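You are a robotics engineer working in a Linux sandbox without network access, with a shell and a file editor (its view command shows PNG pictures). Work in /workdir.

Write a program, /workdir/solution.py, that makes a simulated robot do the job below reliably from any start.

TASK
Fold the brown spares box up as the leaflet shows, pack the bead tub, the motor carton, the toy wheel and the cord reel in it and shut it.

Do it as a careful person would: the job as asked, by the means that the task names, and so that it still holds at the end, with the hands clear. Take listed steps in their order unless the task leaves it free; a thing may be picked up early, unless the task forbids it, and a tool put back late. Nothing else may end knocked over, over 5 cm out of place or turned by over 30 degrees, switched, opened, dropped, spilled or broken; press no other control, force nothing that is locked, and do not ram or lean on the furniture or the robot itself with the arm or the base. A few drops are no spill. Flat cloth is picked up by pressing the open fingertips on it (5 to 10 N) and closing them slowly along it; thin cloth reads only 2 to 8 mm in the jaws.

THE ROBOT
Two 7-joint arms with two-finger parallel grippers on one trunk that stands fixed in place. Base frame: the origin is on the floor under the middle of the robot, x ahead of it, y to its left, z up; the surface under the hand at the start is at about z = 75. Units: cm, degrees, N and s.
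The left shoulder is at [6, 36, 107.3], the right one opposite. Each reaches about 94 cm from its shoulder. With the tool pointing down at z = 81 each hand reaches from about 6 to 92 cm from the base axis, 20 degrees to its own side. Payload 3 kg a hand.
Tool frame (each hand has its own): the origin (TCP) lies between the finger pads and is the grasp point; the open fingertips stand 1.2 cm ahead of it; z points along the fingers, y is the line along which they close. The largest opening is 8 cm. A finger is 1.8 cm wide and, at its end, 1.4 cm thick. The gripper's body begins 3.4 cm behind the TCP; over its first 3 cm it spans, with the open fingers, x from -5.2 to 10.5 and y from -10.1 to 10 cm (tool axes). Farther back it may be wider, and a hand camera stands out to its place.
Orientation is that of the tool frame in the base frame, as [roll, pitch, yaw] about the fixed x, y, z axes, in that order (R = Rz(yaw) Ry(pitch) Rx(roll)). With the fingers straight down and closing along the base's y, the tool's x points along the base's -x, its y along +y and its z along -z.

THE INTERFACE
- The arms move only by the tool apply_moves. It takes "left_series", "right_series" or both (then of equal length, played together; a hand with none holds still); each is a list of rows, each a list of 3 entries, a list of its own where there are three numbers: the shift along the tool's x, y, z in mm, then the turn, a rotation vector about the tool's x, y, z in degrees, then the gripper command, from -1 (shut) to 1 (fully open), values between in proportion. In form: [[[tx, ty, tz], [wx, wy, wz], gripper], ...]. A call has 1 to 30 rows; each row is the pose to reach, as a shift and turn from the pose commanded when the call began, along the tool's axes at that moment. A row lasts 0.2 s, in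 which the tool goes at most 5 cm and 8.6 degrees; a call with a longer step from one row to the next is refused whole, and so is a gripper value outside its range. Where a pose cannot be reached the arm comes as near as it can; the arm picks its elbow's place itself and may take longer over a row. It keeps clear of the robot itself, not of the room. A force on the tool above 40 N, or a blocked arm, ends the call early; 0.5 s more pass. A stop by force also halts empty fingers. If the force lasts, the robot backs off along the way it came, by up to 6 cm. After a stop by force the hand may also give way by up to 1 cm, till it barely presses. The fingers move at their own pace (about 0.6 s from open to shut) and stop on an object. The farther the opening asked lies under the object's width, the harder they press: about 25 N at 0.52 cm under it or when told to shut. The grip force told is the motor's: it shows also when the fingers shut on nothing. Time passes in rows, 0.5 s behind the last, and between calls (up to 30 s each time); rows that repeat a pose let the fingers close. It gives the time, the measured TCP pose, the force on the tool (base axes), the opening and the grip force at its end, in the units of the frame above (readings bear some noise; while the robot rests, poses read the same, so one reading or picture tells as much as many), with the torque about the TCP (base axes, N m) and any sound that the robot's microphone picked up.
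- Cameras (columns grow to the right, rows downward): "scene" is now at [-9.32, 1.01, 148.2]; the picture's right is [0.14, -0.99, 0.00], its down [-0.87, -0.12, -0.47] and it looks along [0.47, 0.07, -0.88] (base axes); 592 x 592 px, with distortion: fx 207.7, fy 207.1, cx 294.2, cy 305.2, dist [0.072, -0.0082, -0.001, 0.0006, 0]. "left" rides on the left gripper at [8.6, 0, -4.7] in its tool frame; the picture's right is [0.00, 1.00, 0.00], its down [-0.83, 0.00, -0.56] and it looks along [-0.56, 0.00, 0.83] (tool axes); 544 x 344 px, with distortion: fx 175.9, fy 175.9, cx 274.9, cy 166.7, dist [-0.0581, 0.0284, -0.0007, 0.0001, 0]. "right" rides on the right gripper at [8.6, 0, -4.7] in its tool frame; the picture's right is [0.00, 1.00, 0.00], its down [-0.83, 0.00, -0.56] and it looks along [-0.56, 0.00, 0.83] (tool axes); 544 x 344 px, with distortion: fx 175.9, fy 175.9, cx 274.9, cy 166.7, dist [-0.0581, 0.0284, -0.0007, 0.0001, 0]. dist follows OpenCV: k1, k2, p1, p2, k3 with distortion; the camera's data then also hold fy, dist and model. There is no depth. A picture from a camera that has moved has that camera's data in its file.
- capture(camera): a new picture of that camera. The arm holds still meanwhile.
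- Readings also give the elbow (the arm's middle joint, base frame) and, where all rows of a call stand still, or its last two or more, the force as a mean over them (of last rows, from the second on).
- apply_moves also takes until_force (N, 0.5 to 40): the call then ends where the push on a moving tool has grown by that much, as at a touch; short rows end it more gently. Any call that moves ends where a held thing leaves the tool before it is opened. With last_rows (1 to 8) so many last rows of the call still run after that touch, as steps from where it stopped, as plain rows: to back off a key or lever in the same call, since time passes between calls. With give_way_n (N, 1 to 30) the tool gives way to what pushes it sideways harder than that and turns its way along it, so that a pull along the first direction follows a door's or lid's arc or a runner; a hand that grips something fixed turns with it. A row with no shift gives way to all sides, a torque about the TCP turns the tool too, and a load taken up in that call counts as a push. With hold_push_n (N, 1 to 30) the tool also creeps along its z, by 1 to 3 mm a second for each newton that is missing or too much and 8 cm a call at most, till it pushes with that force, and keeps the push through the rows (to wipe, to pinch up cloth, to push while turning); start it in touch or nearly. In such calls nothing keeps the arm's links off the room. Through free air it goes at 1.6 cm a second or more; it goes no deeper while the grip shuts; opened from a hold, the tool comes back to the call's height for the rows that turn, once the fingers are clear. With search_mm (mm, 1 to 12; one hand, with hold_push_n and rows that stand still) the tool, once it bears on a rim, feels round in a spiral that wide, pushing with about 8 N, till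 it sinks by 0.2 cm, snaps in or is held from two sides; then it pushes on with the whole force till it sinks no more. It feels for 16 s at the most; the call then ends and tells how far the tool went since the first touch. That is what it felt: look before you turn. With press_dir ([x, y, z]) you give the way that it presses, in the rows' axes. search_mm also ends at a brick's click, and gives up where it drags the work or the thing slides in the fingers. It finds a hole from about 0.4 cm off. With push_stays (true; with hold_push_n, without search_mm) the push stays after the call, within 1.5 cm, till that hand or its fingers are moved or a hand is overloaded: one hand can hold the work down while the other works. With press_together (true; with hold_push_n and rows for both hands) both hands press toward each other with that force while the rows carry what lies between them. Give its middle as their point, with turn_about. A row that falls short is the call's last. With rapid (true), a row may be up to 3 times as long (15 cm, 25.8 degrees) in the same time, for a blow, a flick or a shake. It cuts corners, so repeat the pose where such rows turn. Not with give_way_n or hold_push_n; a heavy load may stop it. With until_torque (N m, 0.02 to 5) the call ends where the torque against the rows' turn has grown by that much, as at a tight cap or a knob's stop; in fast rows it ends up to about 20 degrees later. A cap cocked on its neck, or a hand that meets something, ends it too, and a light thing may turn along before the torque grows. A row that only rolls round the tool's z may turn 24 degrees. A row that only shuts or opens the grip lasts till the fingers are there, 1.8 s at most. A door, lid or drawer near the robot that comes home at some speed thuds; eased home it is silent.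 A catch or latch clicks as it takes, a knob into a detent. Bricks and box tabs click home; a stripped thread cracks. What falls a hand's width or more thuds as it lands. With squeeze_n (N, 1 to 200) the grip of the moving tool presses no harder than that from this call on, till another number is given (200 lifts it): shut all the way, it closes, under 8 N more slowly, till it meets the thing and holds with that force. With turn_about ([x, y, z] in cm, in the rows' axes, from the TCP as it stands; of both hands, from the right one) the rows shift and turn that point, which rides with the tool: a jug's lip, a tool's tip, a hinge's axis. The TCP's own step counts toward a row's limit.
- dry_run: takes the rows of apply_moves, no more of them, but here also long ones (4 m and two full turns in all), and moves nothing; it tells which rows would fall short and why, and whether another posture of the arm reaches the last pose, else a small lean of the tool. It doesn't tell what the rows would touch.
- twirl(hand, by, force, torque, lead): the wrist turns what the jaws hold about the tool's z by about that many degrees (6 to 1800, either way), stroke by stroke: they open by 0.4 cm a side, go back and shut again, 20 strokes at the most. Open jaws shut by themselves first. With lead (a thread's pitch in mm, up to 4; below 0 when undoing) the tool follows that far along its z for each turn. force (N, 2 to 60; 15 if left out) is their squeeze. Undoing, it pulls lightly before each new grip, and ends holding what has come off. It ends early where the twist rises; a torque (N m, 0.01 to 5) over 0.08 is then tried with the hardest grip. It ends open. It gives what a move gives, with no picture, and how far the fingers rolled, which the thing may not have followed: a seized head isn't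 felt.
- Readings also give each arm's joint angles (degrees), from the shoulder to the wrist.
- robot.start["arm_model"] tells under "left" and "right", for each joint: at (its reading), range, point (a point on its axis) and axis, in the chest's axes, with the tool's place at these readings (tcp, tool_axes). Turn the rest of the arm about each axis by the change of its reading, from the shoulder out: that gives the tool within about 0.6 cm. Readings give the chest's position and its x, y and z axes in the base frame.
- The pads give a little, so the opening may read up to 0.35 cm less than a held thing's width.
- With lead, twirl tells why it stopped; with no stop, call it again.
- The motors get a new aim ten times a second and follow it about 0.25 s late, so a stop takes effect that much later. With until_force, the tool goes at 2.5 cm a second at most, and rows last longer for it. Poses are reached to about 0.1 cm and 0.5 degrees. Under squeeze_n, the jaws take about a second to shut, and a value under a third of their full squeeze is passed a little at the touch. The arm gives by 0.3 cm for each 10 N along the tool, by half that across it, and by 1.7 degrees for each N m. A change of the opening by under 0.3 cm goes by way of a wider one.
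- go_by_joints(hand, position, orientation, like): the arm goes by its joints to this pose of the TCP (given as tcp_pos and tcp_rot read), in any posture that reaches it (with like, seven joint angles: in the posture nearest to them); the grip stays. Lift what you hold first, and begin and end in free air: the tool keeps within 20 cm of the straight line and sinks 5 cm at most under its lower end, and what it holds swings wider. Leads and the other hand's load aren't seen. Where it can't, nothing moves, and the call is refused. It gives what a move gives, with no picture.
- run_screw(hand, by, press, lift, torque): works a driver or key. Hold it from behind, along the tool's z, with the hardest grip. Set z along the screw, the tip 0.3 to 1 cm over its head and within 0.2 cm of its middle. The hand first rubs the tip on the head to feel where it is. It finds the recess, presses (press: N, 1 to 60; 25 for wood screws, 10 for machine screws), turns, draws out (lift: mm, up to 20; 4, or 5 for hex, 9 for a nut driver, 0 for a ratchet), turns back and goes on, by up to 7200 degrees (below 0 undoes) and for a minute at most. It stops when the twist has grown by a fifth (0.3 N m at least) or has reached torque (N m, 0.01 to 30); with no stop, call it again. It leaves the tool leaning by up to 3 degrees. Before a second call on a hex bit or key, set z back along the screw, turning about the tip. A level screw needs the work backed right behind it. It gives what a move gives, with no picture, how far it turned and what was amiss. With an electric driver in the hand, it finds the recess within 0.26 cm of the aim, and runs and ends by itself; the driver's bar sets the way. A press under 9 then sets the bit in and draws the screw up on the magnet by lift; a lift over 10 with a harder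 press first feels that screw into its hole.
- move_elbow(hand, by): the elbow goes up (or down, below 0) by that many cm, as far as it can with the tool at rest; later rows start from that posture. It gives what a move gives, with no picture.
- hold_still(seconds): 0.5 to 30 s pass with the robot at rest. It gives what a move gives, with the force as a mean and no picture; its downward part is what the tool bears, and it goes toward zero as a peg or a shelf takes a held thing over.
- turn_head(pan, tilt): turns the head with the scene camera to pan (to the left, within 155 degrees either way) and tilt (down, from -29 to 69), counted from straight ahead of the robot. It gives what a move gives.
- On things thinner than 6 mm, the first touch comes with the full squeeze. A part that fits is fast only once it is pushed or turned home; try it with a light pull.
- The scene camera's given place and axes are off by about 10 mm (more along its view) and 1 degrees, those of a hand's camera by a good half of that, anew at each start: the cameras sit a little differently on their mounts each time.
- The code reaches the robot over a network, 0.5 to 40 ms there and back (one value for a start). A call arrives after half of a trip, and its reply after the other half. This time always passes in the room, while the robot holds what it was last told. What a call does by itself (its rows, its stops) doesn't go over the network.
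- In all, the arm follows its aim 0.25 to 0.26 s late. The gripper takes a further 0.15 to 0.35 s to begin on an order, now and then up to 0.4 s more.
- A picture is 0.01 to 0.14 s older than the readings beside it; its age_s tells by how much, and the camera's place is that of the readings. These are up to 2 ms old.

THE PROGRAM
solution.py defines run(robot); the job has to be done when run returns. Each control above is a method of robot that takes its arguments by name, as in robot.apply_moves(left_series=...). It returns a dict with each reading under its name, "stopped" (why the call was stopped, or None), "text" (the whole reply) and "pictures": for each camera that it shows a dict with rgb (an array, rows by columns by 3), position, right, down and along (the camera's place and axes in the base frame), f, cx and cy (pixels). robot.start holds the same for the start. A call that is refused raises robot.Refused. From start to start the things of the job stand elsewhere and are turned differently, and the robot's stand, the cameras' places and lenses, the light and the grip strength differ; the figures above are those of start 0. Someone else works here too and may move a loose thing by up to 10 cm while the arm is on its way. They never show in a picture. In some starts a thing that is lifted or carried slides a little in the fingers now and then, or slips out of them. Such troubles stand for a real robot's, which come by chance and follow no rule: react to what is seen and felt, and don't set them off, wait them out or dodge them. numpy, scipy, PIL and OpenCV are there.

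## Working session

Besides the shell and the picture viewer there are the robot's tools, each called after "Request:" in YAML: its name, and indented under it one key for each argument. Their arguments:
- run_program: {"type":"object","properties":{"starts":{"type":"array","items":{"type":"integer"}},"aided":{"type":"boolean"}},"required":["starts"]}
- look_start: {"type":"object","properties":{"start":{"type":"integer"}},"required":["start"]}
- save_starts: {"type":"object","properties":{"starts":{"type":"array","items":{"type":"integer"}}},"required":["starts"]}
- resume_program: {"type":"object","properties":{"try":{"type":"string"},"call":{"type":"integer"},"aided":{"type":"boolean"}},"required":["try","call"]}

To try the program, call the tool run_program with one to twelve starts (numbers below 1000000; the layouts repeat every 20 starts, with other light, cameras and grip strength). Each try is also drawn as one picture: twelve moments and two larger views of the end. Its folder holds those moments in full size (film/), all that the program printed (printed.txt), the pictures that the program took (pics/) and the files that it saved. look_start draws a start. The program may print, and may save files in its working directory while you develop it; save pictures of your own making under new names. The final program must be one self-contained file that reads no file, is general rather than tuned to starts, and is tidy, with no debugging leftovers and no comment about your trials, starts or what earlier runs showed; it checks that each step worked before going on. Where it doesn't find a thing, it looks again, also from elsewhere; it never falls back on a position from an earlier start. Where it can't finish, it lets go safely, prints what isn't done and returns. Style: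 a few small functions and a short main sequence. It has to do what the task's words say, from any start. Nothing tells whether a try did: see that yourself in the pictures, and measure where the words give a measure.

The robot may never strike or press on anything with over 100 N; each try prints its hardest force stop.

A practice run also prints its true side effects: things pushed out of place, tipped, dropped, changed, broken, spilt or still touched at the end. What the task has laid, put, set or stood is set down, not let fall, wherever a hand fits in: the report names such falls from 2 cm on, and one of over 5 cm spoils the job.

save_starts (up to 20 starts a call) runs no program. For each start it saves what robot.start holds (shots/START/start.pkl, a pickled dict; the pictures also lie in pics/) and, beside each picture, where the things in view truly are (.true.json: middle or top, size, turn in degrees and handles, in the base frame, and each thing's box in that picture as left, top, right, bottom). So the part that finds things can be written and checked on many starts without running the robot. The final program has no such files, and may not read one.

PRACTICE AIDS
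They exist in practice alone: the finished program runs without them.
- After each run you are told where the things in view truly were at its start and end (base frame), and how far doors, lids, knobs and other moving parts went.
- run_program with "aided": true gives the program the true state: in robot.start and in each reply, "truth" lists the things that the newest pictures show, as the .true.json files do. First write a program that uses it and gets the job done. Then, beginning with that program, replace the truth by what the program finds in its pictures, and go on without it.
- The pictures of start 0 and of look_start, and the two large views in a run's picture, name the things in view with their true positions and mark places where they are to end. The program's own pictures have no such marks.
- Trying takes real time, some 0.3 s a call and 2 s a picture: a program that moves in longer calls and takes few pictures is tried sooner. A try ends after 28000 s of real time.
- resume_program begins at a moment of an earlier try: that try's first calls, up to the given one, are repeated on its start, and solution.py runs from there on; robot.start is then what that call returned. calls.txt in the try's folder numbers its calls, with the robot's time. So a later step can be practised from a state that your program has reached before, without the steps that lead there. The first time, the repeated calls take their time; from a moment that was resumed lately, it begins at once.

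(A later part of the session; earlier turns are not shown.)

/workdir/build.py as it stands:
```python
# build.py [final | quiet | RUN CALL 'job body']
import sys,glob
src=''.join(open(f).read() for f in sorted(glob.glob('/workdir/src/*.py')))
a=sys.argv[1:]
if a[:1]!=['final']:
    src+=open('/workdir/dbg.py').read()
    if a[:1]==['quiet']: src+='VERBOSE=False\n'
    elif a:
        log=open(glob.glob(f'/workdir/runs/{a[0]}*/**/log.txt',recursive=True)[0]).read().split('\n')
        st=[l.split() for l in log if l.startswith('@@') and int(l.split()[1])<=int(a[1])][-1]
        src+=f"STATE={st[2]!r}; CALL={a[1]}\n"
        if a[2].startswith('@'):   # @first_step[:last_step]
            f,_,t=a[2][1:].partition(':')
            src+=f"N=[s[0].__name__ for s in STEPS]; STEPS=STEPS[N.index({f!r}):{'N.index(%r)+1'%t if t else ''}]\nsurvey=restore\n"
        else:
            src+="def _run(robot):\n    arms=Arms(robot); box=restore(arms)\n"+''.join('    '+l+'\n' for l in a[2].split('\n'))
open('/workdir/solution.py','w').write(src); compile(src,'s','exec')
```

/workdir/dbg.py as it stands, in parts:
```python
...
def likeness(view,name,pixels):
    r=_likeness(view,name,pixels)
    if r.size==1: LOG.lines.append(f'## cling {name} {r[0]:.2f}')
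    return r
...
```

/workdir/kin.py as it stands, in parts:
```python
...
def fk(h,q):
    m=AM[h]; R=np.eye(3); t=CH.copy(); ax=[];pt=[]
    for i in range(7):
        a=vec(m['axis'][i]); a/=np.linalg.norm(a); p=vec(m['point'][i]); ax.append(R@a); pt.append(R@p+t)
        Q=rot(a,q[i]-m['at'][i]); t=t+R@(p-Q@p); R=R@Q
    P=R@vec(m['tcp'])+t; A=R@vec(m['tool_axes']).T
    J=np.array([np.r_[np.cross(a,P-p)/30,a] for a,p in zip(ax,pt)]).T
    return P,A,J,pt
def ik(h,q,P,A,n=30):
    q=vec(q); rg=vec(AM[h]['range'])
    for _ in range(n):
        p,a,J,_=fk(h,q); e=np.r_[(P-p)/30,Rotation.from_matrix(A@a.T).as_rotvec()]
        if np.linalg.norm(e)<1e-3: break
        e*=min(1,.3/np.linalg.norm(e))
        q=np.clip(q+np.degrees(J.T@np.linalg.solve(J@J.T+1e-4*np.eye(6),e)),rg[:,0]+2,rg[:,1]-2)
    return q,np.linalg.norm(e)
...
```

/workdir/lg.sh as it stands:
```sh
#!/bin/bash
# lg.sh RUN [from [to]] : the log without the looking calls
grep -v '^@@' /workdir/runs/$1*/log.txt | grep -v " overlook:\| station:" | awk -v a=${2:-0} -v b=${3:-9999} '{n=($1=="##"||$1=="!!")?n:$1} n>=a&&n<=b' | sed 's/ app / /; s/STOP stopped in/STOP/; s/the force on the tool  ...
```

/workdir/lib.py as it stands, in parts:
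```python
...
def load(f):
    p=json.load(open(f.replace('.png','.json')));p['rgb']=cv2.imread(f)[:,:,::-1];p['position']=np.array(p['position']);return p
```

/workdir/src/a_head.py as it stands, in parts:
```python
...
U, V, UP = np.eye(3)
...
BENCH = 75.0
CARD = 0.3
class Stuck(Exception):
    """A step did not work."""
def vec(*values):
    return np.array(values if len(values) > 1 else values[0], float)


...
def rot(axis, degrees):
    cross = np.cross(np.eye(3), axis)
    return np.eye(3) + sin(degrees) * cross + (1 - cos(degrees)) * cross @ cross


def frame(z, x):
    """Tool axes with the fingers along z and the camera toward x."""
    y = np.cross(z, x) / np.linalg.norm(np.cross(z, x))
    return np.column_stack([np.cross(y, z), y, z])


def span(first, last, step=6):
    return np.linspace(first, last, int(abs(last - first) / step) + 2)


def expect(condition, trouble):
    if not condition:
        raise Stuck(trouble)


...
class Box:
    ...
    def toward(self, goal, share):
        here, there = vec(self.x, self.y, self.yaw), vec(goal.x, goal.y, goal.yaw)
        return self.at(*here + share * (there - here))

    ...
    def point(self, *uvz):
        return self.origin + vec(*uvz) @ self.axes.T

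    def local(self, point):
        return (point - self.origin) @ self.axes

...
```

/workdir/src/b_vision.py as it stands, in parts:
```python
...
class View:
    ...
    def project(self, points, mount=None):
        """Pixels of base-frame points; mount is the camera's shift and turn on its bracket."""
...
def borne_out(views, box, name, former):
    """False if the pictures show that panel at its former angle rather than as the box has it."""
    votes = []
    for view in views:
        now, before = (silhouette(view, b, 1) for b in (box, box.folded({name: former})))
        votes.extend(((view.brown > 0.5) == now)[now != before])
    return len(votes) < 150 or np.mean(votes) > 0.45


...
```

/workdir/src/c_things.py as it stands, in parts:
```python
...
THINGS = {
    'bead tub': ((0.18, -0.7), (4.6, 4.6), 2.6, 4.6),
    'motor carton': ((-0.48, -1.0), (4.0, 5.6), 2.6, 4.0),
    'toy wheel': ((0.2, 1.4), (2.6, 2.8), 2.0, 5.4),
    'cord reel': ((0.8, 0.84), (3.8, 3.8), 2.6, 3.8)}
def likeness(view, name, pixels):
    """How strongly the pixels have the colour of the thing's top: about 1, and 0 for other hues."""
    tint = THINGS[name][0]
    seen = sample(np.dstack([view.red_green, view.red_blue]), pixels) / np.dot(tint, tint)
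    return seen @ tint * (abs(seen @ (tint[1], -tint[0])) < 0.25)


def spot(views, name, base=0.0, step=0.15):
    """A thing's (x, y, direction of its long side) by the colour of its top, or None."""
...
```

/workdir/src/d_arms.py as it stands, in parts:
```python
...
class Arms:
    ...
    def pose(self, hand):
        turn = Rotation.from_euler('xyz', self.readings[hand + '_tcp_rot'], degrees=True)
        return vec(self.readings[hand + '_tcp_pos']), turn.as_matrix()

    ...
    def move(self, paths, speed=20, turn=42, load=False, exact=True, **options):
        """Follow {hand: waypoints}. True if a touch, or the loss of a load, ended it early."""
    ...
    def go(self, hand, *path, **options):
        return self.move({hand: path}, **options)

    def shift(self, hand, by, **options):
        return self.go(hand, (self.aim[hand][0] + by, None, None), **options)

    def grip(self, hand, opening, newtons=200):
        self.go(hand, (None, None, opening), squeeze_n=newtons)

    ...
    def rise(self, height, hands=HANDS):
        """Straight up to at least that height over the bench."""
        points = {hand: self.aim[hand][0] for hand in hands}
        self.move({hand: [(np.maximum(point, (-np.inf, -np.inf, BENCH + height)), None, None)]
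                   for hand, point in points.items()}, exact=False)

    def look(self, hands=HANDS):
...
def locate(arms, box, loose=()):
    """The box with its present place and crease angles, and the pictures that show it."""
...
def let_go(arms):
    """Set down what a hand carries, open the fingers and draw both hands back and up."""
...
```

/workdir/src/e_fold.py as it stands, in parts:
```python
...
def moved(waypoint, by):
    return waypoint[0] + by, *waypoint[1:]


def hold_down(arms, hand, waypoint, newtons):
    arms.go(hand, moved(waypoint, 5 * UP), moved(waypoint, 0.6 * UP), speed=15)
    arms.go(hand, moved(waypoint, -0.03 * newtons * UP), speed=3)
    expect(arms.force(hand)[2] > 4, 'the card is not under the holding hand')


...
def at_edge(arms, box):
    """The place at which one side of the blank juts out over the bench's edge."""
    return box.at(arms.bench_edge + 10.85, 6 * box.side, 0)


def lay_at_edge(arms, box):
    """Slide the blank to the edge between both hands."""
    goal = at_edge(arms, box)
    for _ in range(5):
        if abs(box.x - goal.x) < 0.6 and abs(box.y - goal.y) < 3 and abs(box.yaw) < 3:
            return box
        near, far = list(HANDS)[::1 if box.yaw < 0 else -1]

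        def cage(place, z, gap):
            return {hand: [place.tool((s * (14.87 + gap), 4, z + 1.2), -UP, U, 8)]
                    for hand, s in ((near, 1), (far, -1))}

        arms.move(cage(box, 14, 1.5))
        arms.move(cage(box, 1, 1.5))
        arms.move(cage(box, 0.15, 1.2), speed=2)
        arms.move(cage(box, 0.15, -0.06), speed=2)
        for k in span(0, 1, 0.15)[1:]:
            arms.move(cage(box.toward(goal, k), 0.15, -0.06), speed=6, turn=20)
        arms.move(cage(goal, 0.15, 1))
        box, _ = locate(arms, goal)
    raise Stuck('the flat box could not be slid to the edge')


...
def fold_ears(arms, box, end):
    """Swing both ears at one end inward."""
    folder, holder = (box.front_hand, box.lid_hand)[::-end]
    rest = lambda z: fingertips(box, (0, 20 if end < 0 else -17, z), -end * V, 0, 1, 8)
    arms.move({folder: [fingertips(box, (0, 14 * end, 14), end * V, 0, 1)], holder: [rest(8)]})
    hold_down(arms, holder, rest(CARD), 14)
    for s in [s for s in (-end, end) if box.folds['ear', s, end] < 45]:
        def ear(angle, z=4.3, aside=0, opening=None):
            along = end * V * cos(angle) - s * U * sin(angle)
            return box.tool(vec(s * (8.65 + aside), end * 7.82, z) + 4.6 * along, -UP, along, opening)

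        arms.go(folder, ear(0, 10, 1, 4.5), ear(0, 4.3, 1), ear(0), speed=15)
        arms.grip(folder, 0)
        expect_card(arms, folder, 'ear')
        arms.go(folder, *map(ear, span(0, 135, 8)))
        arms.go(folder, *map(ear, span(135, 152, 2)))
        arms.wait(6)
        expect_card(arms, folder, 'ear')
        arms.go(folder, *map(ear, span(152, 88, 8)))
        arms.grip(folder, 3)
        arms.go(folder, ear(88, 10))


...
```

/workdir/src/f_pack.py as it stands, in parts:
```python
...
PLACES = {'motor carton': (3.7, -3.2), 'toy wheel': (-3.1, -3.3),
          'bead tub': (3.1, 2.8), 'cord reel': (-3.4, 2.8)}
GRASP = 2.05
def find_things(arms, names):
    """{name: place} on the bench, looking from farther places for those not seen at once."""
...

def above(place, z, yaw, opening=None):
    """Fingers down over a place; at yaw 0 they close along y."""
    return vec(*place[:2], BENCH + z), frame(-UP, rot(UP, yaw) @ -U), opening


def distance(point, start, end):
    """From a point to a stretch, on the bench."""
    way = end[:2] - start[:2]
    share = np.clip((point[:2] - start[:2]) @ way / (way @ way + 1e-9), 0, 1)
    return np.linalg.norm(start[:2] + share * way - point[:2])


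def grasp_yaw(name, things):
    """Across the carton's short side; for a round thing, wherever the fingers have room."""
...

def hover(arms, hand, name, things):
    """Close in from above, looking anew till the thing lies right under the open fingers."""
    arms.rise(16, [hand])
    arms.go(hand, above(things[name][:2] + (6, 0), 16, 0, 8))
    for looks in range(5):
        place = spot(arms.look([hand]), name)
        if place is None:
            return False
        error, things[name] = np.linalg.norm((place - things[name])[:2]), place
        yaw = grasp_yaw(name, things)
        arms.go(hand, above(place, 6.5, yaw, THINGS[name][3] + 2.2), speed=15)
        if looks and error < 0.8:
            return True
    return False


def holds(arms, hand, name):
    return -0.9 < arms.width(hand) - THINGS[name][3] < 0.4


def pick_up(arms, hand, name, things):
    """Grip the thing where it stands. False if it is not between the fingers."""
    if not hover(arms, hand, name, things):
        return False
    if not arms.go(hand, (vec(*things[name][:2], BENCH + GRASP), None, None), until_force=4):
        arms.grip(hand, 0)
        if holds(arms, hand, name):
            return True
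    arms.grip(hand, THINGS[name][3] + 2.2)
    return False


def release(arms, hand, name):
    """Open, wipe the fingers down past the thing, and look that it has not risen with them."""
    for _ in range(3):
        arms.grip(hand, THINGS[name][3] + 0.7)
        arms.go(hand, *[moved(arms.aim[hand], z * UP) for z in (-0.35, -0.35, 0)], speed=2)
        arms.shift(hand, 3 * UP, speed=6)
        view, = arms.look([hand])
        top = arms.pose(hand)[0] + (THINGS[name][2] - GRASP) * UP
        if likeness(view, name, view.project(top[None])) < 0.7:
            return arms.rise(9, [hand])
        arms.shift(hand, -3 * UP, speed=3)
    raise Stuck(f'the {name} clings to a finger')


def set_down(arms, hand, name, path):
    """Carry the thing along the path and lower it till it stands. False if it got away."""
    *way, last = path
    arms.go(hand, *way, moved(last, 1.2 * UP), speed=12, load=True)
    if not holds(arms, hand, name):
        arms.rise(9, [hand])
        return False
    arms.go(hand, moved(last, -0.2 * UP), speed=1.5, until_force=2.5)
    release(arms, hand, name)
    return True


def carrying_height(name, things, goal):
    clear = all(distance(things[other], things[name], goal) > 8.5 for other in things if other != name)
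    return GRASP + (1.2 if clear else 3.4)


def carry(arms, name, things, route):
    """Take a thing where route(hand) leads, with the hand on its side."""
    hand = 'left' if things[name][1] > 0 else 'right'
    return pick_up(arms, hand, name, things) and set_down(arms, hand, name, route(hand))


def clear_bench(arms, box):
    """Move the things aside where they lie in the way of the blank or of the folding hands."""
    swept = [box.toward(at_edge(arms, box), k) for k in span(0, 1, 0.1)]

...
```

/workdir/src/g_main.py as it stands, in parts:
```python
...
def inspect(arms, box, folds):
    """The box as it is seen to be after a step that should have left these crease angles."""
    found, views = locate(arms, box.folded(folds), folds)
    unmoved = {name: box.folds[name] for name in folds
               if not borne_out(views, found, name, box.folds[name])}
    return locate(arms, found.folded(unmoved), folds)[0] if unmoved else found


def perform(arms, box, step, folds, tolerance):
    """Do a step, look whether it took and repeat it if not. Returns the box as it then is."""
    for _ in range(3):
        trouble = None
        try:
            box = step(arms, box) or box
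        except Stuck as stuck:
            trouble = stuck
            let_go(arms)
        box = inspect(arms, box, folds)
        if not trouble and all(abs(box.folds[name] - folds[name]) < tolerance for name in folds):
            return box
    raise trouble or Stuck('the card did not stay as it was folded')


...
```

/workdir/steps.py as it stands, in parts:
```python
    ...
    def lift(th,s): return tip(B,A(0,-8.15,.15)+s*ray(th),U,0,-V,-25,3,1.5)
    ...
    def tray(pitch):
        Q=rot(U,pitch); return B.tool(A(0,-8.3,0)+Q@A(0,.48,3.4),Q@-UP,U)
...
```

```bash
cd /workdir && W=200 ./lg.sh 079_start102 20 100 | grep -v "spot\|cap\|cling" | grep -v "release" | head -40; cat kin.py; python3 - <<'E'
import json,glob
import numpy as np
P=[]
for f in sorted(glob.glob('/workdir/shots/*/pics/*scene*.true.json')):
    d=json.load(open(f)); d=d if isinstance(d,list) else d['things']
    for t in d:
        if t['name'] in ('bead tub','motor carton','toy wheel','cord reel'):
            x,y=t['centre'][:2]; P.append((round(np.hypot(x-6,abs(y)-36),1),x,y,t['name'][:5],t['yaw'],f.split('/')[3]))
P.sort(); print(P[:12]); print(P[-4:])
E
```

```text
22 hover:964 L[ 14.2 -22. 37. ]f1w8.00 [25,-57,2,157,2,80,26]
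23 hover:965 L[-11.9 -35.7 16. ]f1w8.00 [15,2,-22,143,2,35,-9]
25 hover:972 L[ -6.8 -36.8 6.4]f1w6.81 [12,12,-18,152,14,17,-18]
27 hover:972 L[ -6.5 -37.1 6.5]f1w6.81 [12,12,-18,153,13,17,-18]
28 pick_up:986 L[ -6.4 -37.1 2. ]f1w6.81 [6,20,-10,150,21,10,-25]
29 pick_up:987 L[ -6.4 -37.1 2. ]f1w4.38 [6,20,-10,150,21,10,-25]
30 set_down:1011 L[ -6.7 -43.8 3.3]f0w4.38 tub=[46.5,49.0,77.6],0 [1,19,-15,150,21,13,-34]
31 set_down:1015 L[ -6.9 -43.7 2. ]f0w4.38 tub=[46.6,49.0,76.3],0 STOP row 5 (left hand): touch
43 hover:964 R[22.4 25.3 37. ]f1w8.00 [25,-57,2,157,1,80,26]
44 hover:965 R[-7. 42.9 16.2]f1w8.00 LBE=0 [14,14,-14,126,5,40,-4]
46 hover:972 R[-1.3 42.1 6.5]f1w5.99 [14,20,-14,138,11,23,-9]
48 hover:972 R[-1.1 42. 6.5]f1w5.99 [15,20,-14,138,11,23,-9]
49 pick_up:986 R[-1.2 42. 2. ]f0w5.99 [12,27,-10,136,14,18,-11]
50 pick_up:987 R[-1.2 42. 2.1]f1w3.66 [12,27,-10,136,14,18,-11]
51 set_down:1011 R[ 0.1 54.6 3.3]f1w3.65 reel=[56.1,-49.0,77.5],0 [-1,27,-12,132,14,22,-24]
52 set_down:1015 R[ 0.1 54.6 2.1]f1w3.65 reel=[56.1,-49.1,76.3],0 STOP row 5 (right hand): touch
64 hover:964 R[22.4 25.3 37. ]f2w7.94 [25,-57,2,157,2,80,26]
65 hover:965 R[11. 38.9 16. ]f1w7.94 [15,-14,-15,161,-7,32,6]
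67 hover:972 R[16.7 38.1 6.6]f0w7.55 [16,0,-16,171,-1,9,1]
69 hover:972 R[17.4 37.9 6.6]f1w7.55 [16,-1,-16,173,-3,9,3]
70 pick_up:986 R[17.4 38. 2.1]f1w7.55 [5,12,2,169,25,-2,-17]
71 pick_up:987 R[17.4 38. 2. ]f1w5.02 wheel=[36.8,-35.6,76.0],0 [5,12,3,169,25,-2,-17]
72 set_down:1011 R[19.9 51.2 3.2]f0w5.02 wheel=[36.7,-49.1,77.2],0 [-12,11,-6,166,18,4,-36]
73 set_down:1015 R[19.8 51.1 2.1]f2w5.02 wheel=[36.7,-49.0,76.0],0 STOP row 5 (right hand): touch
85 hover:964 L[ 14.2 -21.9 37. ]f1w7.97 [25,-57,2,157,2,80,26]
86 hover:965 L[ 2.8 -31.5 16. ]f1w7.97 [14,-21,-15,168,-9,33,8]
88 hover:972 L[ 8.3 -32.7 6.6]f1w6.19 carton=[31.6,30.1,76.3],0 [-68,-42,96,170,84,42,-23]
90 hover:972 L[ 10.9 -27.7 6.7]f1w6.19 carton=[31.1,28.2,76.3],0 [-52,-42,94,172,85,42,-11]
92 hover:972 L[ 11.9 -25.4 6.7]f1w6.19 [-47,-43,94,172,85,43,-6]
94 hover:972 L[ 12.1 -25.3 6.6]f1w6.19 [-46,-43,94,172,85,43,-6]
95 pick_up:986 L[ 12.2 -25.4 2.2]f0w6.19 [-61,-44,112,167,99,41,-14]
96 pick_up:987 L[ 12.3 -25.3 2.2]f0w3.94 carton=[31.2,28.0,76.3],0 [-61,-44,112,167,99,41,-15]
97 set_down:1011 L[ 7. -46. 3.4]f1w3.94 carton=[33.0,48.9,77.5],0 [-103,-57,107,164,96,54,-84]
98 set_down:1015 L[ 6.9 -46. 2.2]f1w3.94 carton=[33.0,48.9,76.3],0 STOP row 5 (left hand): touch
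exec(''.join(open(f'/workdir/src/{f}.py').read() for f in ('a_head','b_vision','c_things','d_arms','e_fold','f_pack')))
import pickle
np.set_printoptions(precision=0,suppress=True,linewidth=220)
S=pickle.load(open('/workdir/shots/0/start.pkl','rb')); AM=S['arm_model']; CH=vec(S['chest position'])
def fk(h,q):
    m=AM[h]; R=np.eye(3); t=CH.copy(); ax=[];pt=[]
    for i in range(7):
        a=vec(m['axis'][i]); a/=np.linalg.norm(a); p=vec(m['point'][i]); ax.append(R@a); pt.append(R@p+t)
        Q=rot(a,q[i]-m['at'][i]); t=t+R@(p-Q@p); R=R@Q
    P=R@vec(m['tcp'])+t; A=R@vec(m['tool_axes']).T
    J=np.array([np.r_[np.cross(a,P-p)/30,a] for a,p in zip(ax,pt)]).T
    return P,A,J,pt
def ik(h,q,P,A,n=30):
    q=vec(q); rg=vec(AM[h]['range'])
    for _ in range(n):
        p,a,J,_=fk(h,q); e=np.r_[(P-p)/30,Rotation.from_matrix(A@a.T).as_rotvec()]
        if np.linalg.norm(e)<1e-3: break
        e*=min(1,.3/np.linalg.norm(e))
        q=np.clip(q+np.degrees(J.T@np.linalg.solve(J@J.T+1e-4*np.eye(6),e)),rg[:,0]+2,rg[:,1]-2)
    return q,np.linalg.norm(e)
if __name__=='__main__':
    for h in HANDS: print(h,AM[h]['range']); print(fk(h,S[h+'_joint angles'])[:2])
    # swing from the logged posture
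    box=Box(35.4,-.3,90,1); q=[6,22,18,131,122,30,-111]
    for a in list(span(45,112,10))+list(span(112,45,20)):
        q,e=ik('right',q,*wing(box,1,a,1.6,slope=35)[:2]); print(round(a),q,round(e,3),fk('right',q)[3][3])
[(np.float64(27.0), 33.0, 35.8, 'motor', 28.0, '2'), (np.float64(29.8), 35.8, -35.2, 'cord ', -31.0, '19'), (np.float64(30.0), 35.6, 41.0, 'bead ', 35.0, '17'), (np.float64(30.4), 35.8, 42.0, 'motor', 74.0, '12'), (np.float64(30.4), 36.4, 36.9, 'bead ', -175.0, '19'), (np.float64(30.8), 36.8, -35.6, 'toy w', -29.0, '2'), (np.float64(32.3), 36.0, -24.1, 'cord ', 169.0, '0'), (np.float64(32.4), 37.2, -27.4, 'cord ', 156.0, '12'), (np.float64(35.5), 39.4, -24.0, 'cord ', 57.0, '11'), (np.float64(35.6), 41.4, 32.3, 'bead ', 101.0, '6'), (np.float64(36.2), 42.1, -33.9, 'toy w', 33.0, '3'), (np.float64(36.4), 41.3, -27.0, 'toy w', -117.0, '14')]
[(np.float64(66.0), 71.8, -30.8, 'cord ', -160.0, '4'), (np.float64(68.4), 73.5, -24.9, 'cord ', -109.0, '7'), (np.float64(72.3), 78.2, 32.5, 'bead ', -49.0, '9'), (np.float64(72.4), 78.3, 31.5, 'motor', 30.0, '16')]
```

```bash
cd /workdir && for r in 109 115 112 117; do grep -h "vote\|cling" runs/079_start$r/log.txt | sed 's/## //; s/vote//; s/cling [a-z]* /c:/' | tr '\n' ' '; echo; echo; done; grep -h "^## spot" runs/079_start1*/log.txt | grep -c None; grep -h -A1 "hover.* cap" runs/079_start1*/log.txt | grep spot | sed 's/.*spot [a-z]* //; s/\[.*err//' | tr '\n' ' ' | cut -c1-2500
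```

```text
c:reel 0.03 c:carton -0.02 c:tub -0.06 - (side,1):12703/0.06 - (side,-1):897/0.01 + (side,1):16713/0.99 + (side,-1):761/0.52 - (side,-1):1576/0.22 + (side,-1):1562/0.94 - (ear,1,-1):402/0.41 - (ear,-1,-1):796/0.13 + (ear,1,-1):388/1.00 + (ear,-1,-1):794/1.00 - (ear,1,1):269/0.51 - (ear,-1,1):823/0.14 + (ear,1,1):310/1.00 + (ear,-1,1):814/1.00 - front:4245/0.04 + front:4327/0.95 - front:3801/0.01 - top:842/0.07 - inner:0/-1.00 + front:3817/0.99 + top:835/1.00 + inner:24/1.00 - back:19137/0.05 - lid:4750/0.22 + back:18921/0.97 + lid:4586/0.90 - flap:4313/0.08 + flap:4312/0.99 - (wing,1):4394/0.04 - (wing,-1):4519/0.04 + (wing,1):4540/0.98 + (wing,-1):4815/0.98 c:carton -0.47 c:wheel 0.46 c:tub 0.00 c:reel 0.00 - back:10716/0.68 - lid:39441/0.54 - flap:584/1.00 + back:10957/1.00 + lid:39306/0.96 + flap:571/1.00 

c:carton -0.00 c:tub -0.02 c:wheel 0.00 c:reel -0.00 - (side,1):14890/0.05 - (side,-1):896/0.00 + (side,1):16859/0.98 + (side,-1):813/0.55 - (side,-1):1740/0.19 + (side,-1):1586/0.96 - (ear,1,-1):34/0.21 - (ear,-1,-1):805/0.11 + (ear,1,-1):37/0.92 + (ear,-1,-1):801/1.00 - (ear,1,1):455/0.34 - (ear,-1,1):845/0.12 + (ear,1,1):446/1.00 + (ear,-1,1):818/1.00 - front:4045/0.05 + front:3988/0.96 - front:3662/0.02 - top:700/0.07 - inner:0/-1.00 + front:3600/0.99 + top:710/1.00 + inner:19/1.00 - back:20354/0.05 - lid:5763/0.25 + back:19644/0.97 + lid:5352/0.93 - flap:4479/0.08 + flap:4582/0.99 - (wing,1):4390/0.04 - (wing,-1):4464/0.03 + (wing,1):4383/0.96 + (wing,-1):4549/0.95 c:carton -0.59 c:wheel 0.45 c:tub 0.00 c:reel 0.00 - back:11056/0.68 - lid:39454/0.57 - flap:577/1.00 + back:11294/1.00 + lid:39511/1.00 + flap:550/1.00 

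c:tub -0.01 c:carton 0.00 c:wheel 0.01 c:reel -0.00 - (side,1):16746/0.06 - (side,-1):824/0.02 + (side,1):16617/0.96 + (side,-1):783/0.60 - (side,-1):1632/0.18 + (side,-1):1534/0.95 - (ear,1,-1):115/0.37 - (ear,-1,-1):827/0.13 + (ear,1,-1):88/0.81 + (ear,-1,-1):818/0.96 - (ear,1,1):72/0.40 - (ear,-1,1):834/0.12 + (ear,1,1):73/1.00 + (ear,-1,1):826/1.00 - front:4560/0.04 + front:4578/0.96 - front:4017/0.01 - top:769/0.06 - inner:0/-1.00 + front:3999/0.99 + top:855/1.00 + inner:21/1.00 - back:19561/0.05 - lid:4908/0.26 + back:19527/0.98 + lid:4921/0.94 - flap:4172/0.10 + flap:4188/0.97 - (wing,1):4570/0.00 - (wing,-1):4522/0.00 + (wing,1):4645/0.97 + (wing,-1):4798/0.92 c:carton -0.57 c:wheel 0.48 c:tub 0.00 c:reel 0.34 - back:10929/0.61 - lid:40985/0.55 - flap:662/1.00 + back:12215/1.00 + lid:40612/1.00 + flap:712/1.00 

c:tub 0.00 c:wheel 0.01 c:reel 0.01 - (side,1):15246/0.06 - (side,-1):789/0.02 + (side,1):933/0.18 + (side,-1):0/-1.00 + (side,1):15048/0.99 + (side,-1):789/0.62 - (side,-1):1609/0.17 + (side,-1):1543/0.94 - (ear,1,-1):455/0.39 - (ear,-1,-1):781/0.13 + (ear,1,-1):451/1.00 + (ear,-1,-1):780/0.97 - (ear,1,1):364/0.37 - (ear,-1,1):790/0.11 + (ear,1,1):369/1.00 + (ear,-1,1):791/1.00 - front:4387/0.04 + front:4392/0.95 - front:3961/0.01 - top:682/0.07 - inner:0/-1.00 + front:3941/0.99 + top:686/1.00 + inner:12/1.00 - back:19495/0.04 - lid:4459/0.21 + back:19771/0.97 + lid:4626/0.92 - flap:3534/0.07 + flap:3588/0.99 - (wing,1):4298/0.00 - (wing,-1):4643/0.01 + (wing,1):4581/0.98 + (wing,-1):4864/0.97 c:carton -0.54 c:wheel 0.45 c:tub 0.00 c:reel 0.00 - back:9655/0.62 - lid:39367/0.51 - flap:632/1.00 + back:10254/1.00 + lid:39038/0.98 + flap:689/1.00 

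1
tub  [ 0.18 -0.15 22.  ] tub  [-0.32  0.06 -4.57] reel  [ 0.26 -0.06 -4.  ] reel  [ 0.   -0.02 86.  ] wheel  [ 0.1 -0.1 29. ] wheel  [-0.57 -0.1  29.  ] carton  [ 0.2  -0.18  0.61] carton  [-0.08  0.15  0.05] carton  [-0.28 -0.38  0.61] carton  [-0.44 -0.5   0.61] carton  [ 0.23 -0.12  0.  ] carton  [-0.52 -0.2   0.  ] carton  [ 0.15 -0.2   0.  ] carton  [-0.52 -0.2   0.  ] carton  [ 0.15 -0.2   0.  ] carton  [-0.52 -0.2   0.  ] reel  [ 0.05  0.05 32.  ] reel  [-0.31 -1.18 44.43] reel  [-0.17  0.05 26.  ] reel  [-0.17  0.05 26.  ] carton  [ 0.11 -0.1  -0.6 ] carton  [-0.47  0.35 -0.82] tub  [  0.1   -0.07 -86.  ] tub  [-0.35  0.   49.  ] carton  [ 0.15 -0.15  0.  ] carton  [-0.6  -0.07  0.  ] wheel  [ -0.05   0.05 -88.  ] wheel  [-0.5   0.05  2.  ] tub  [ 0.13 -0.1  49.  ] tub  [-0.24 -0.1  60.31] reel  [  0.05  -0.1  -62.  ] reel  [-0.02  0.05 28.  ] wheel  [  0.13  -0.15 -86.  ] wheel  [ -0.47   0.   -86.  ] tub  [ 0.13 -0.05  7.  ] tub  [ -0.55  -0.05 -38.  ] carton  [ 0.14 -0.16  0.22] carton  [-0.27 -0.7  -0.2 ] reel  [ 0.01 -0.01 78.  ] reel  [  0.05  -0.05 -57.  ] carton  [0.17 0.06 0.05] carton None err  tub  [  0.13   0.1  -13.  ] tub  [ -0.55   0.1  -13.  ] carton  [ 0.06  0.06 -0.44] carton  [-0.17 -0.57 -0.44] wheel  [ 0.05 -0.07 82.  ] wheel  [-0.47  0.   82.  ] reel  [ 0.19  0.01 69.  ] reel  [ 0.    0.05 24.  ] carton  [ 0.1  -0.02  0.  ] carton  [-0.57 -0.02  0.  ] wheel  [  0.13   0.08 -38.  ] wheel  [ -0.44   0.04 -83.  ] tub  [ 0.14  0.04 32.  ] tub  [ -0.65   0.15 -13.  ] reel  [  0.21   0.06 -21.  ] reel  [-0.05  0.03 24.  ] carton  [ 0.14 -0.02  0.66] carton  [-0.04 -0.7  -0.13] tub  [ 0.1  -0.02 35.  ] tub  [-0.27 -0.02 31.99] wheel  [ 0.13  0.05 27.  ] wheel  [ -0.25   0.05 -63.  ] reel  [ 0.15  0.1  68.  ] reel  [-0.52 -0.25 71.  ] reel  [ 0.08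  0.05 71.  ] carton  [0.2 0.  0. ] carton  [-0.55  0.08  0.  ] wheel  [ 0.05 -0.02 28.  ] wheel  [ -0.31   0.08 -88.57] tub  [ 0.05  0.   80.  ] tub  [ -0.36   0.04 -55.  ] reel  [  0.1    0.15 -19.  ] reel  [ 0.03  0.15 71.  ] tub  [-0.05 -0.02 10.  ] tub  [ -0.5    0.05 -61.56] wheel  [ -0.2    0.   -22.96] wheel  [-0.65  0.   53.  ] reel  [-0.1  -0.02 76.  ] reel  [-0.17 -0.02 76.  ] carton  [ 0.02 -0.02  0.04] carton  [-0.65  0.3   0.04] wheel  [-0.2   0.05 53.  ] wheel  [-0.65  0.05 53.  ] tub  [ -0.02   0.   -35.  ] tub  [ -0.7   0.  -35. ] reel  [-0.12  0.08 76.  ] reel  [-0.27  0.08 76.  ] 
```

```bash
cd /workdir && cat > k2.py <<'E'
exec(open('kin.py').read().split("if __name__")[0])
print(AM['left']['range'])
P,A,J,pt=fk('left',[0,0,0,130,0,50,0]); print(P,np.array(pt))
for r in (24,27,30,33,36):
  for z in (2,6.5,16):
    out=[]
    for lean in (0,8,15,22):
        A=rot(V,lean)@frame(-UP,-U)
        q,e=ik('left',[0,0,0,160,0,10,0],vec(6+r,36,75+z),A,80)
        out.append(f"{q[[1,3,5]]} {'ok ' if e<2e-3 else 'NO '}")
    print(r,z,*out, A[:,2].round(2).tolist())
E
python3 k2.py
```

```text
[[-164.0, 164.0], [-99.0, 99.0], [-164.0, 164.0], [6.0, 174.0], [-164.0, 164.0], [-33.0, 179.0], [-209.0, 119.0]]
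[ 58.  36. 100.] [[  6.  36. 107.]
 [  6.  36. 107.]
 [  6.  36. 139.]
 [ 14.  36. 139.]
 [ 49.  36. 121.]
 [ 49.  36. 121.]
 [ 58.  36. 110.]]
24 2 [  7. 172.  -8.] NO  [  7. 172.   5.] NO  [  7. 172.  16.] NO  [  9. 168.  26.] ok  [-0.37, 0.0, -0.93]
24 6.5 [-16. 172.  10.] NO  [-10. 172.  19.] NO  [ -6. 172.  27.] NO  [ -3. 169.  36.] ok  [-0.37, 0.0, -0.93]
24 16 [-51. 172.  45.] NO  [-38. 172.  48.] NO  [-31. 172.  53.] NO  [-25. 168.  59.] ok  [-0.37, 0.0, -0.93]
27 2 [ 11. 172.  -6.] NO  [  9. 171.   8.] ok  [  9. 167.  18.] ok  [ 11. 163.  28.] ok  [-0.37, 0.0, -0.93]
27 6.5 [ -6. 172.   7.] NO  [ -4. 172.  19.] NO  [ -2. 169.  28.] ok  [  0. 164.  37.] ok  [-0.37, 0.0, -0.93]
27 16 [-36. 172.  37.] NO  [-29. 172.  44.] NO  [-24. 168.  51.] ok  [-19. 163.  58.] ok  [-0.37, 0.0, -0.93]
30 2 [ 12. 170.  -3.] ok  [ 11. 166.  11.] ok  [ 12. 162.  21.] ok  [ 13. 157.  31.] ok  [-0.37, 0.0, -0.93]
30 6.5 [ -1. 172.   8.] NO  [ -1. 168.  20.] ok  [  1. 164.  30.] ok  [  4. 159.  39.] ok  [-0.37, 0.0, -0.93]
30 16 [-27. 172.  33.] NO  [-22. 168.  43.] ok  [-18. 163.  50.] ok  [-14. 158.  58.] ok  [-0.37, 0.0, -0.93]
33 2 [ 14. 166.   1.] ok  [ 13. 161.  14.] ok  [ 14. 157.  24.] ok  [ 16. 152.  34.] ok  [-0.37, 0.0, -0.93]
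33 6.5 [  2. 168.  10.] ok  [  3. 163.  22.] ok  [  5. 158.  32.] ok  [  7. 154.  41.] ok  [-0.37, 0.0, -0.93]
33 16 [-20. 168.  32.] ok  [-17. 163.  42.] ok  [-13. 158.  50.] ok  [ -9. 153.  58.] ok  [-0.37, 0.0, -0.93]
36 2 [ 16. 161.   4.] ok  [ 16. 156.  16.] ok  [ 17. 152.  27.] ok  [ 19. 147.  37.] ok  [-0.37, 0.0, -0.93]
36 6.5 [  5. 163.  12.] ok  [  6. 158.  24.] ok  [  8. 153.  34.] ok  [ 11. 148.  43.] ok  [-0.37, 0.0, -0.93]
36 16 [-15. 163.  32.] ok  [-11. 157.  42.] ok  [ -8. 152.  51.] ok  [ -4. 147.  59.] ok  [-0.37, 0.0, -0.93]
```

```bash
cd /workdir && python3 - <<'E'
def sub(f,a,b):
    s=open(f).read(); assert s.count(a)==1,(f,a,s.count(a)); open(f,'w').write(s.replace(a,b))
A,B,C,D,E_,F,G=['src/'+n for n in 'a_head.py b_vision.py c_things.py d_arms.py e_fold.py f_pack.py g_main.py'.split()]
sub(B,"    return len(votes) < 150 or np.mean(votes) > 0.45","    return abs(box.folds[name] - former) < 25 or len(votes) < 30 or np.mean(votes) > 0.6")
sub(E_,"moved(waypoint, -0.03 * newtons * UP), speed=3)","moved(waypoint, -0.03 * newtons * UP), speed=1.2)")
sub(E_,"        arms.move(cage(goal, 0.15, 1))\n","        arms.move(cage(goal, 0.6, 1), speed=3)\n")
sub(E_,"    for s in [s for s in (-end, end) if box.folds['ear', s, end] < 45]:\n","    for s in [s for s in (-end, end) if box.folds['ear', s, end] < 75]:\n")
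sub(E_,'''        arms.go(folder, ear(0, 10, 1, 4.5), ear(0, 4.3, 1), ear(0), speed=15)
''','''        start = max(box.folds['ear', s, end], 0)
        arms.go(folder, ear(start, 10, 1, 4.5), ear(start, 4.3, 1), ear(start), speed=15)
''')
sub(E_,'''        arms.go(folder, *map(ear, span(0, 135, 8)))
''','''        arms.go(folder, *map(ear, span(start, 135, 8)))
        box.folds['ear', s, end] = 68
''')
sub(E_,'''        arms.go(folder, *map(ear, span(152, 88, 8)))
''','''        box.folds['ear', s, end] = 88
        arms.go(folder, *map(ear, span(152, 88, 8)))
''')
sub(G,'''        trouble = None
        try:
            box = step(arms, box) or box
        except Stuck as stuck:
            trouble = stuck
            let_go(arms)
        box = inspect(arms, box, folds)
        if not trouble and all(abs(box.folds[name] - folds[name]) < tolerance for name in folds):
            return box
    raise trouble or Stuck('the card did not stay as it was folded')
''','''        try:
            box = inspect(arms, step(arms, box) or box, folds)
            expect(all(abs(box.folds[name] - folds[name]) < tolerance for name in folds),
                   'the card did not stay as it was folded')
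            return box
        except Stuck as stuck:
            trouble = stuck
            let_go(arms)
            box, _ = locate(arms, box, folds)
    raise trouble
''')
s=open(F).read()
s=s[:s.index('def above(')]+'''def above(place, z, yaw=None, lean=0, opening=None):
    """Fingers down over a place; at yaw 0 they close along y, with no yaw the hand keeps its axes."""
    axes = None if yaw is None else rot(UP, yaw) @ rot(V, lean) @ frame(-UP, -U)
    return vec(*place[:2], BENCH + z), axes, opening


def lean_at(place):
    """Close under a shoulder the elbow cannot fold enough, so the hand leans outward there."""
    return np.interp(np.hypot(place[0] - 6, abs(place[1]) - 36), (25, 35), (25, 0))


'''+s[s.index('def distance('):s.index('def hover(')]+'''def hover(arms, hand, name, things):
    """Find the thing from above, close in, and look once more that it still lies there."""
    arms.rise(16, [hand])
    arms.go(hand, above(things[name][:2] + (6, 0), 16, 0, lean_at(things[name]), 8))
    place = spot(arms.look([hand]), name)
    if place is None or np.linalg.norm((place - things[name])[:2]) > 3:
        return False
    things[name] = place
    arms.go(hand, above(place, 6.5, grasp_yaw(name, things), lean_at(place), THINGS[name][3] + 2.2))
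    view, = arms.look([hand])
    top = vec(*place[:2], BENCH + THINGS[name][2]) + 0.9 * vec(U, -U, V, -V)
    return likeness(view, name, view.project(top)).min() > 0.55


'''+s[s.index('def holds('):s.index('def release(')]+'''def release(arms, hand, name):
    """Open, wipe the fingers down past the thing, and look that it has not risen with them."""
    for _ in range(3):
        arms.grip(hand, THINGS[name][3] + 0.7)
        arms.go(hand, *[moved(arms.aim[hand], z * UP) for z in (-0.35, -0.35, 0)], speed=2)
        arms.shift(hand, 3.5 * UP, speed=6)
        (point, axes), (view,) = arms.pose(hand), arms.look([hand])
        top = point + (THINGS[name][2] - GRASP) * UP - 0.7 * axes[:, 0]
        if likeness(view, name, view.project(top[None])) < 0.7:
            return
        arms.shift(hand, -3.5 * UP, speed=3)
    raise Stuck(f'the {name} clings to a finger')


def set_down(arms, hand, name, path):
    """Carry the thing along the path, then lower it till it stands, unless it got away."""
    *way, last = path
    arms.go(hand, *way, moved(last, 2 * UP), speed=16, load=True)
    if holds(arms, hand, name):
        arms.go(hand, moved(last, -0.2 * UP), speed=1.5, until_force=2.5)
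        release(arms, hand, name)
    arms.rise(10, [hand])


def low_way(name, things, goal):
    """Up from the thing's place and across to the goal, no higher than the other things ask."""
    clear = all(distance(things[other], things[name], goal) > 8.5 for other in things if other != name)
    return [above(place, GRASP + (1.6 if clear else 4.4)) for place in (things[name], goal)]


def way_aside(arms, name, things, in_the_way=lambda place: False):
    """To the nearest free place at the thing's own side of the bench."""
    start, first = things[name][:2], max(arms.bench_edge + 7, 43)
    places = [vec(first + x, np.sign(start[1]) * y) for x in range(0, 17, 2) for y in (49, 53, 57)]
    free = [place for place in places if not in_the_way(place) and all(
        np.linalg.norm(place - things[other][:2]) > 9 for other in things if other != name)]
    expect(free, f'there is no room to put the {name} aside')
    place = min(free, key=lambda place: np.linalg.norm(place - start) + abs(place[1]))
    return low_way(name, things, place) + [above(place, GRASP)]


def way_into(box, name, things):
    """Over the nearer side wall, high enough for a thing that has slid down in the fingers."""
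    (u, v), side = PLACES[name], np.sign(things[name][1]) * box.side
    over = lambda u, v, z: above(box.point(u, v, 0), GRASP + z, box.yaw + 90 * box.side)
    up, across = low_way(name, things, box.point(20 * side, -3, 0))
    return [up, over(20 * side, -3, across[0][2] - BENCH - GRASP), over(15.5 * side, -3, 7.6),
            over(u, -3, 7.6), over(u, v, 6.5), over(u, v, CARD)]


def hand_for(place):
    return 'left' if place[1] > 0 else 'right'


def clear_bench(arms, box):
    """Move the things aside where they lie in the way of the blank or of the folding hands."""
    swept = [box.toward(at_edge(arms, box), k) for k in span(0, 1, 0.1)]

    def in_the_way(place):
        places = [blank.local(vec(*place[:2], BENCH)) for blank in swept]
        return abs(place[1]) < 46 or any(abs(u) < 19 and -24 < v < 38 for u, v, _ in places)

    for _ in range(10):
        things = find_things(arms, THINGS)
        todo = [name for name in things if in_the_way(things[name])]
        if not todo:
            return
        name = max(todo, key=lambda name: abs(things[name][1]))
        hand = hand_for(things[name])
        if pick_up(arms, hand, name, things):
            set_down(arms, hand, name, way_aside(arms, name, things, in_the_way))
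    raise Stuck('the things could not be put aside')


def in_tray(box, place):
    return place is not None and abs(box.local(vec(*place[:2], BENCH))).max() < 7.5


def pack(arms, box):
    """Put in one thing after another till all are seen in the tray."""
    for _ in range(12):
        box, views = locate(arms, box)
        unseen = [name for name in PLACES if not in_tray(box, spot(views, name, CARD))]
        things = find_things(arms, unseen) if unseen else {}
        todo = [name for name in unseen if not in_tray(box, things[name])]
        if not todo:
            return box
        name, hand = todo[0], hand_for(things[todo[0]])
        if pick_up(arms, hand, name, things):
            upright = lean_at(things[name]) < 1
            set_down(arms, hand, name,
                     way_into(box, name, things) if upright else way_aside(arms, name, things))
    raise Stuck('still outside: ' + ', '.join(todo))
'''
s=s.replace("arms.go(hand, (vec(*things[name][:2], BENCH + GRASP), None, None), until_force=4)","arms.go(hand, above(things[name], GRASP), until_force=4)")
open(F,'w').write(s)
sub('dbg.py',"    if r.size==1: LOG.lines.append(f'## cling {name} {r[0]:.2f}')","    if r.size<9: LOG.lines.append(f'## {\"cling\" if r.size==1 else \"there\"} {name} {np.round(r*100).astype(int).tolist()}')")
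E
sed -n '/^def pick_up/,/^def release/p' src/f_pack.py; python3 build.py quiet; python3 -c "import solution"
```

```text
def pick_up(arms, hand, name, things):
    """Grip the thing where it stands. False if it is not between the fingers."""
    if not hover(arms, hand, name, things):
        return False
    if not arms.go(hand, above(things[name], GRASP), until_force=4):
        arms.grip(hand, 0)
        if holds(arms, hand, name):
            return True
    arms.grip(hand, THINGS[name][3] + 2.2)
    return False


def release(arms, hand, name):
```

```bash
cd /workdir && python3 - <<'E'
def sub(f,a,b):
    s=open(f).read(); assert s.count(a)==1,(f,a,s.count(a)); open(f,'w').write(s.replace(a,b))
F='src/f_pack.py'
sub(F,'''    top = vec(*place[:2], BENCH + THINGS[name][2]) + 0.9 * vec(U, -U, V, -V)
    return likeness(view, name, view.project(top)).min() > 0.55
''','''    top = vec(*place[:2], BENCH + THINGS[name][2]) + np.mgrid[-1:1:5j, -1:1:5j, 0:1].reshape(3, -1).T
    return np.mean(likeness(view, name, view.project(top)) > 0.55) > 0.3
''')
sub(F,'''def low_way(name, things, goal):
    """Up from the thing's place and across to the goal, no higher than the other things ask."""
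    clear = all(distance(things[other], things[name], goal) > 8.5 for other in things if other != name)
    return [above(place, GRASP + (1.6 if clear else 4.4)) for place in (things[name], goal)]
''','''def lift(name, things, goal):
    """How high to carry a thing across the bench: no higher than the other things ask."""
    clear = all(distance(things[other], things[name], goal) > 8.5 for other in things if other != name)
    return 1.6 if clear else 4.4
''')
sub(F,'''    return low_way(name, things, place) + [above(place, GRASP)]
''','''    z = GRASP + lift(name, things, place)
    return [above(start, z), above(place, z), above(place, GRASP)]
''')
sub(F,'''    up, across = low_way(name, things, box.point(20 * side, -3, 0))
    return [up, over(20 * side, -3, across[0][2] - BENCH - GRASP), over(15.5 * side, -3, 7.6),
''','''    z = lift(name, things, box.point(20 * side, -3, 0))
    return [above(things[name], GRASP + z), over(20 * side, -3, z), over(15.5 * side, -3, 7.6),
''')
sub(F,"    arms.go(hand, *way, moved(last, 2 * UP), speed=16, load=True)\n","    arms.go(hand, *way, moved(last, 1.6 * UP), speed=16, load=True)\n")
sub('dbg.py',"    if r.size<9: LOG.lines.append(f'## {\"cling\" if r.size==1 else \"there\"} {name} {np.round(r*100).astype(int).tolist()}')","    if r.size<99: LOG.lines.append(f'## cling {name} {r[0]:.2f}' if r.size==1 else f'## there {name} {np.mean(r>0.55):.2f}')")
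E
python3 build.py quiet; python3 -c "import solution"
```

```text
(no output)
```

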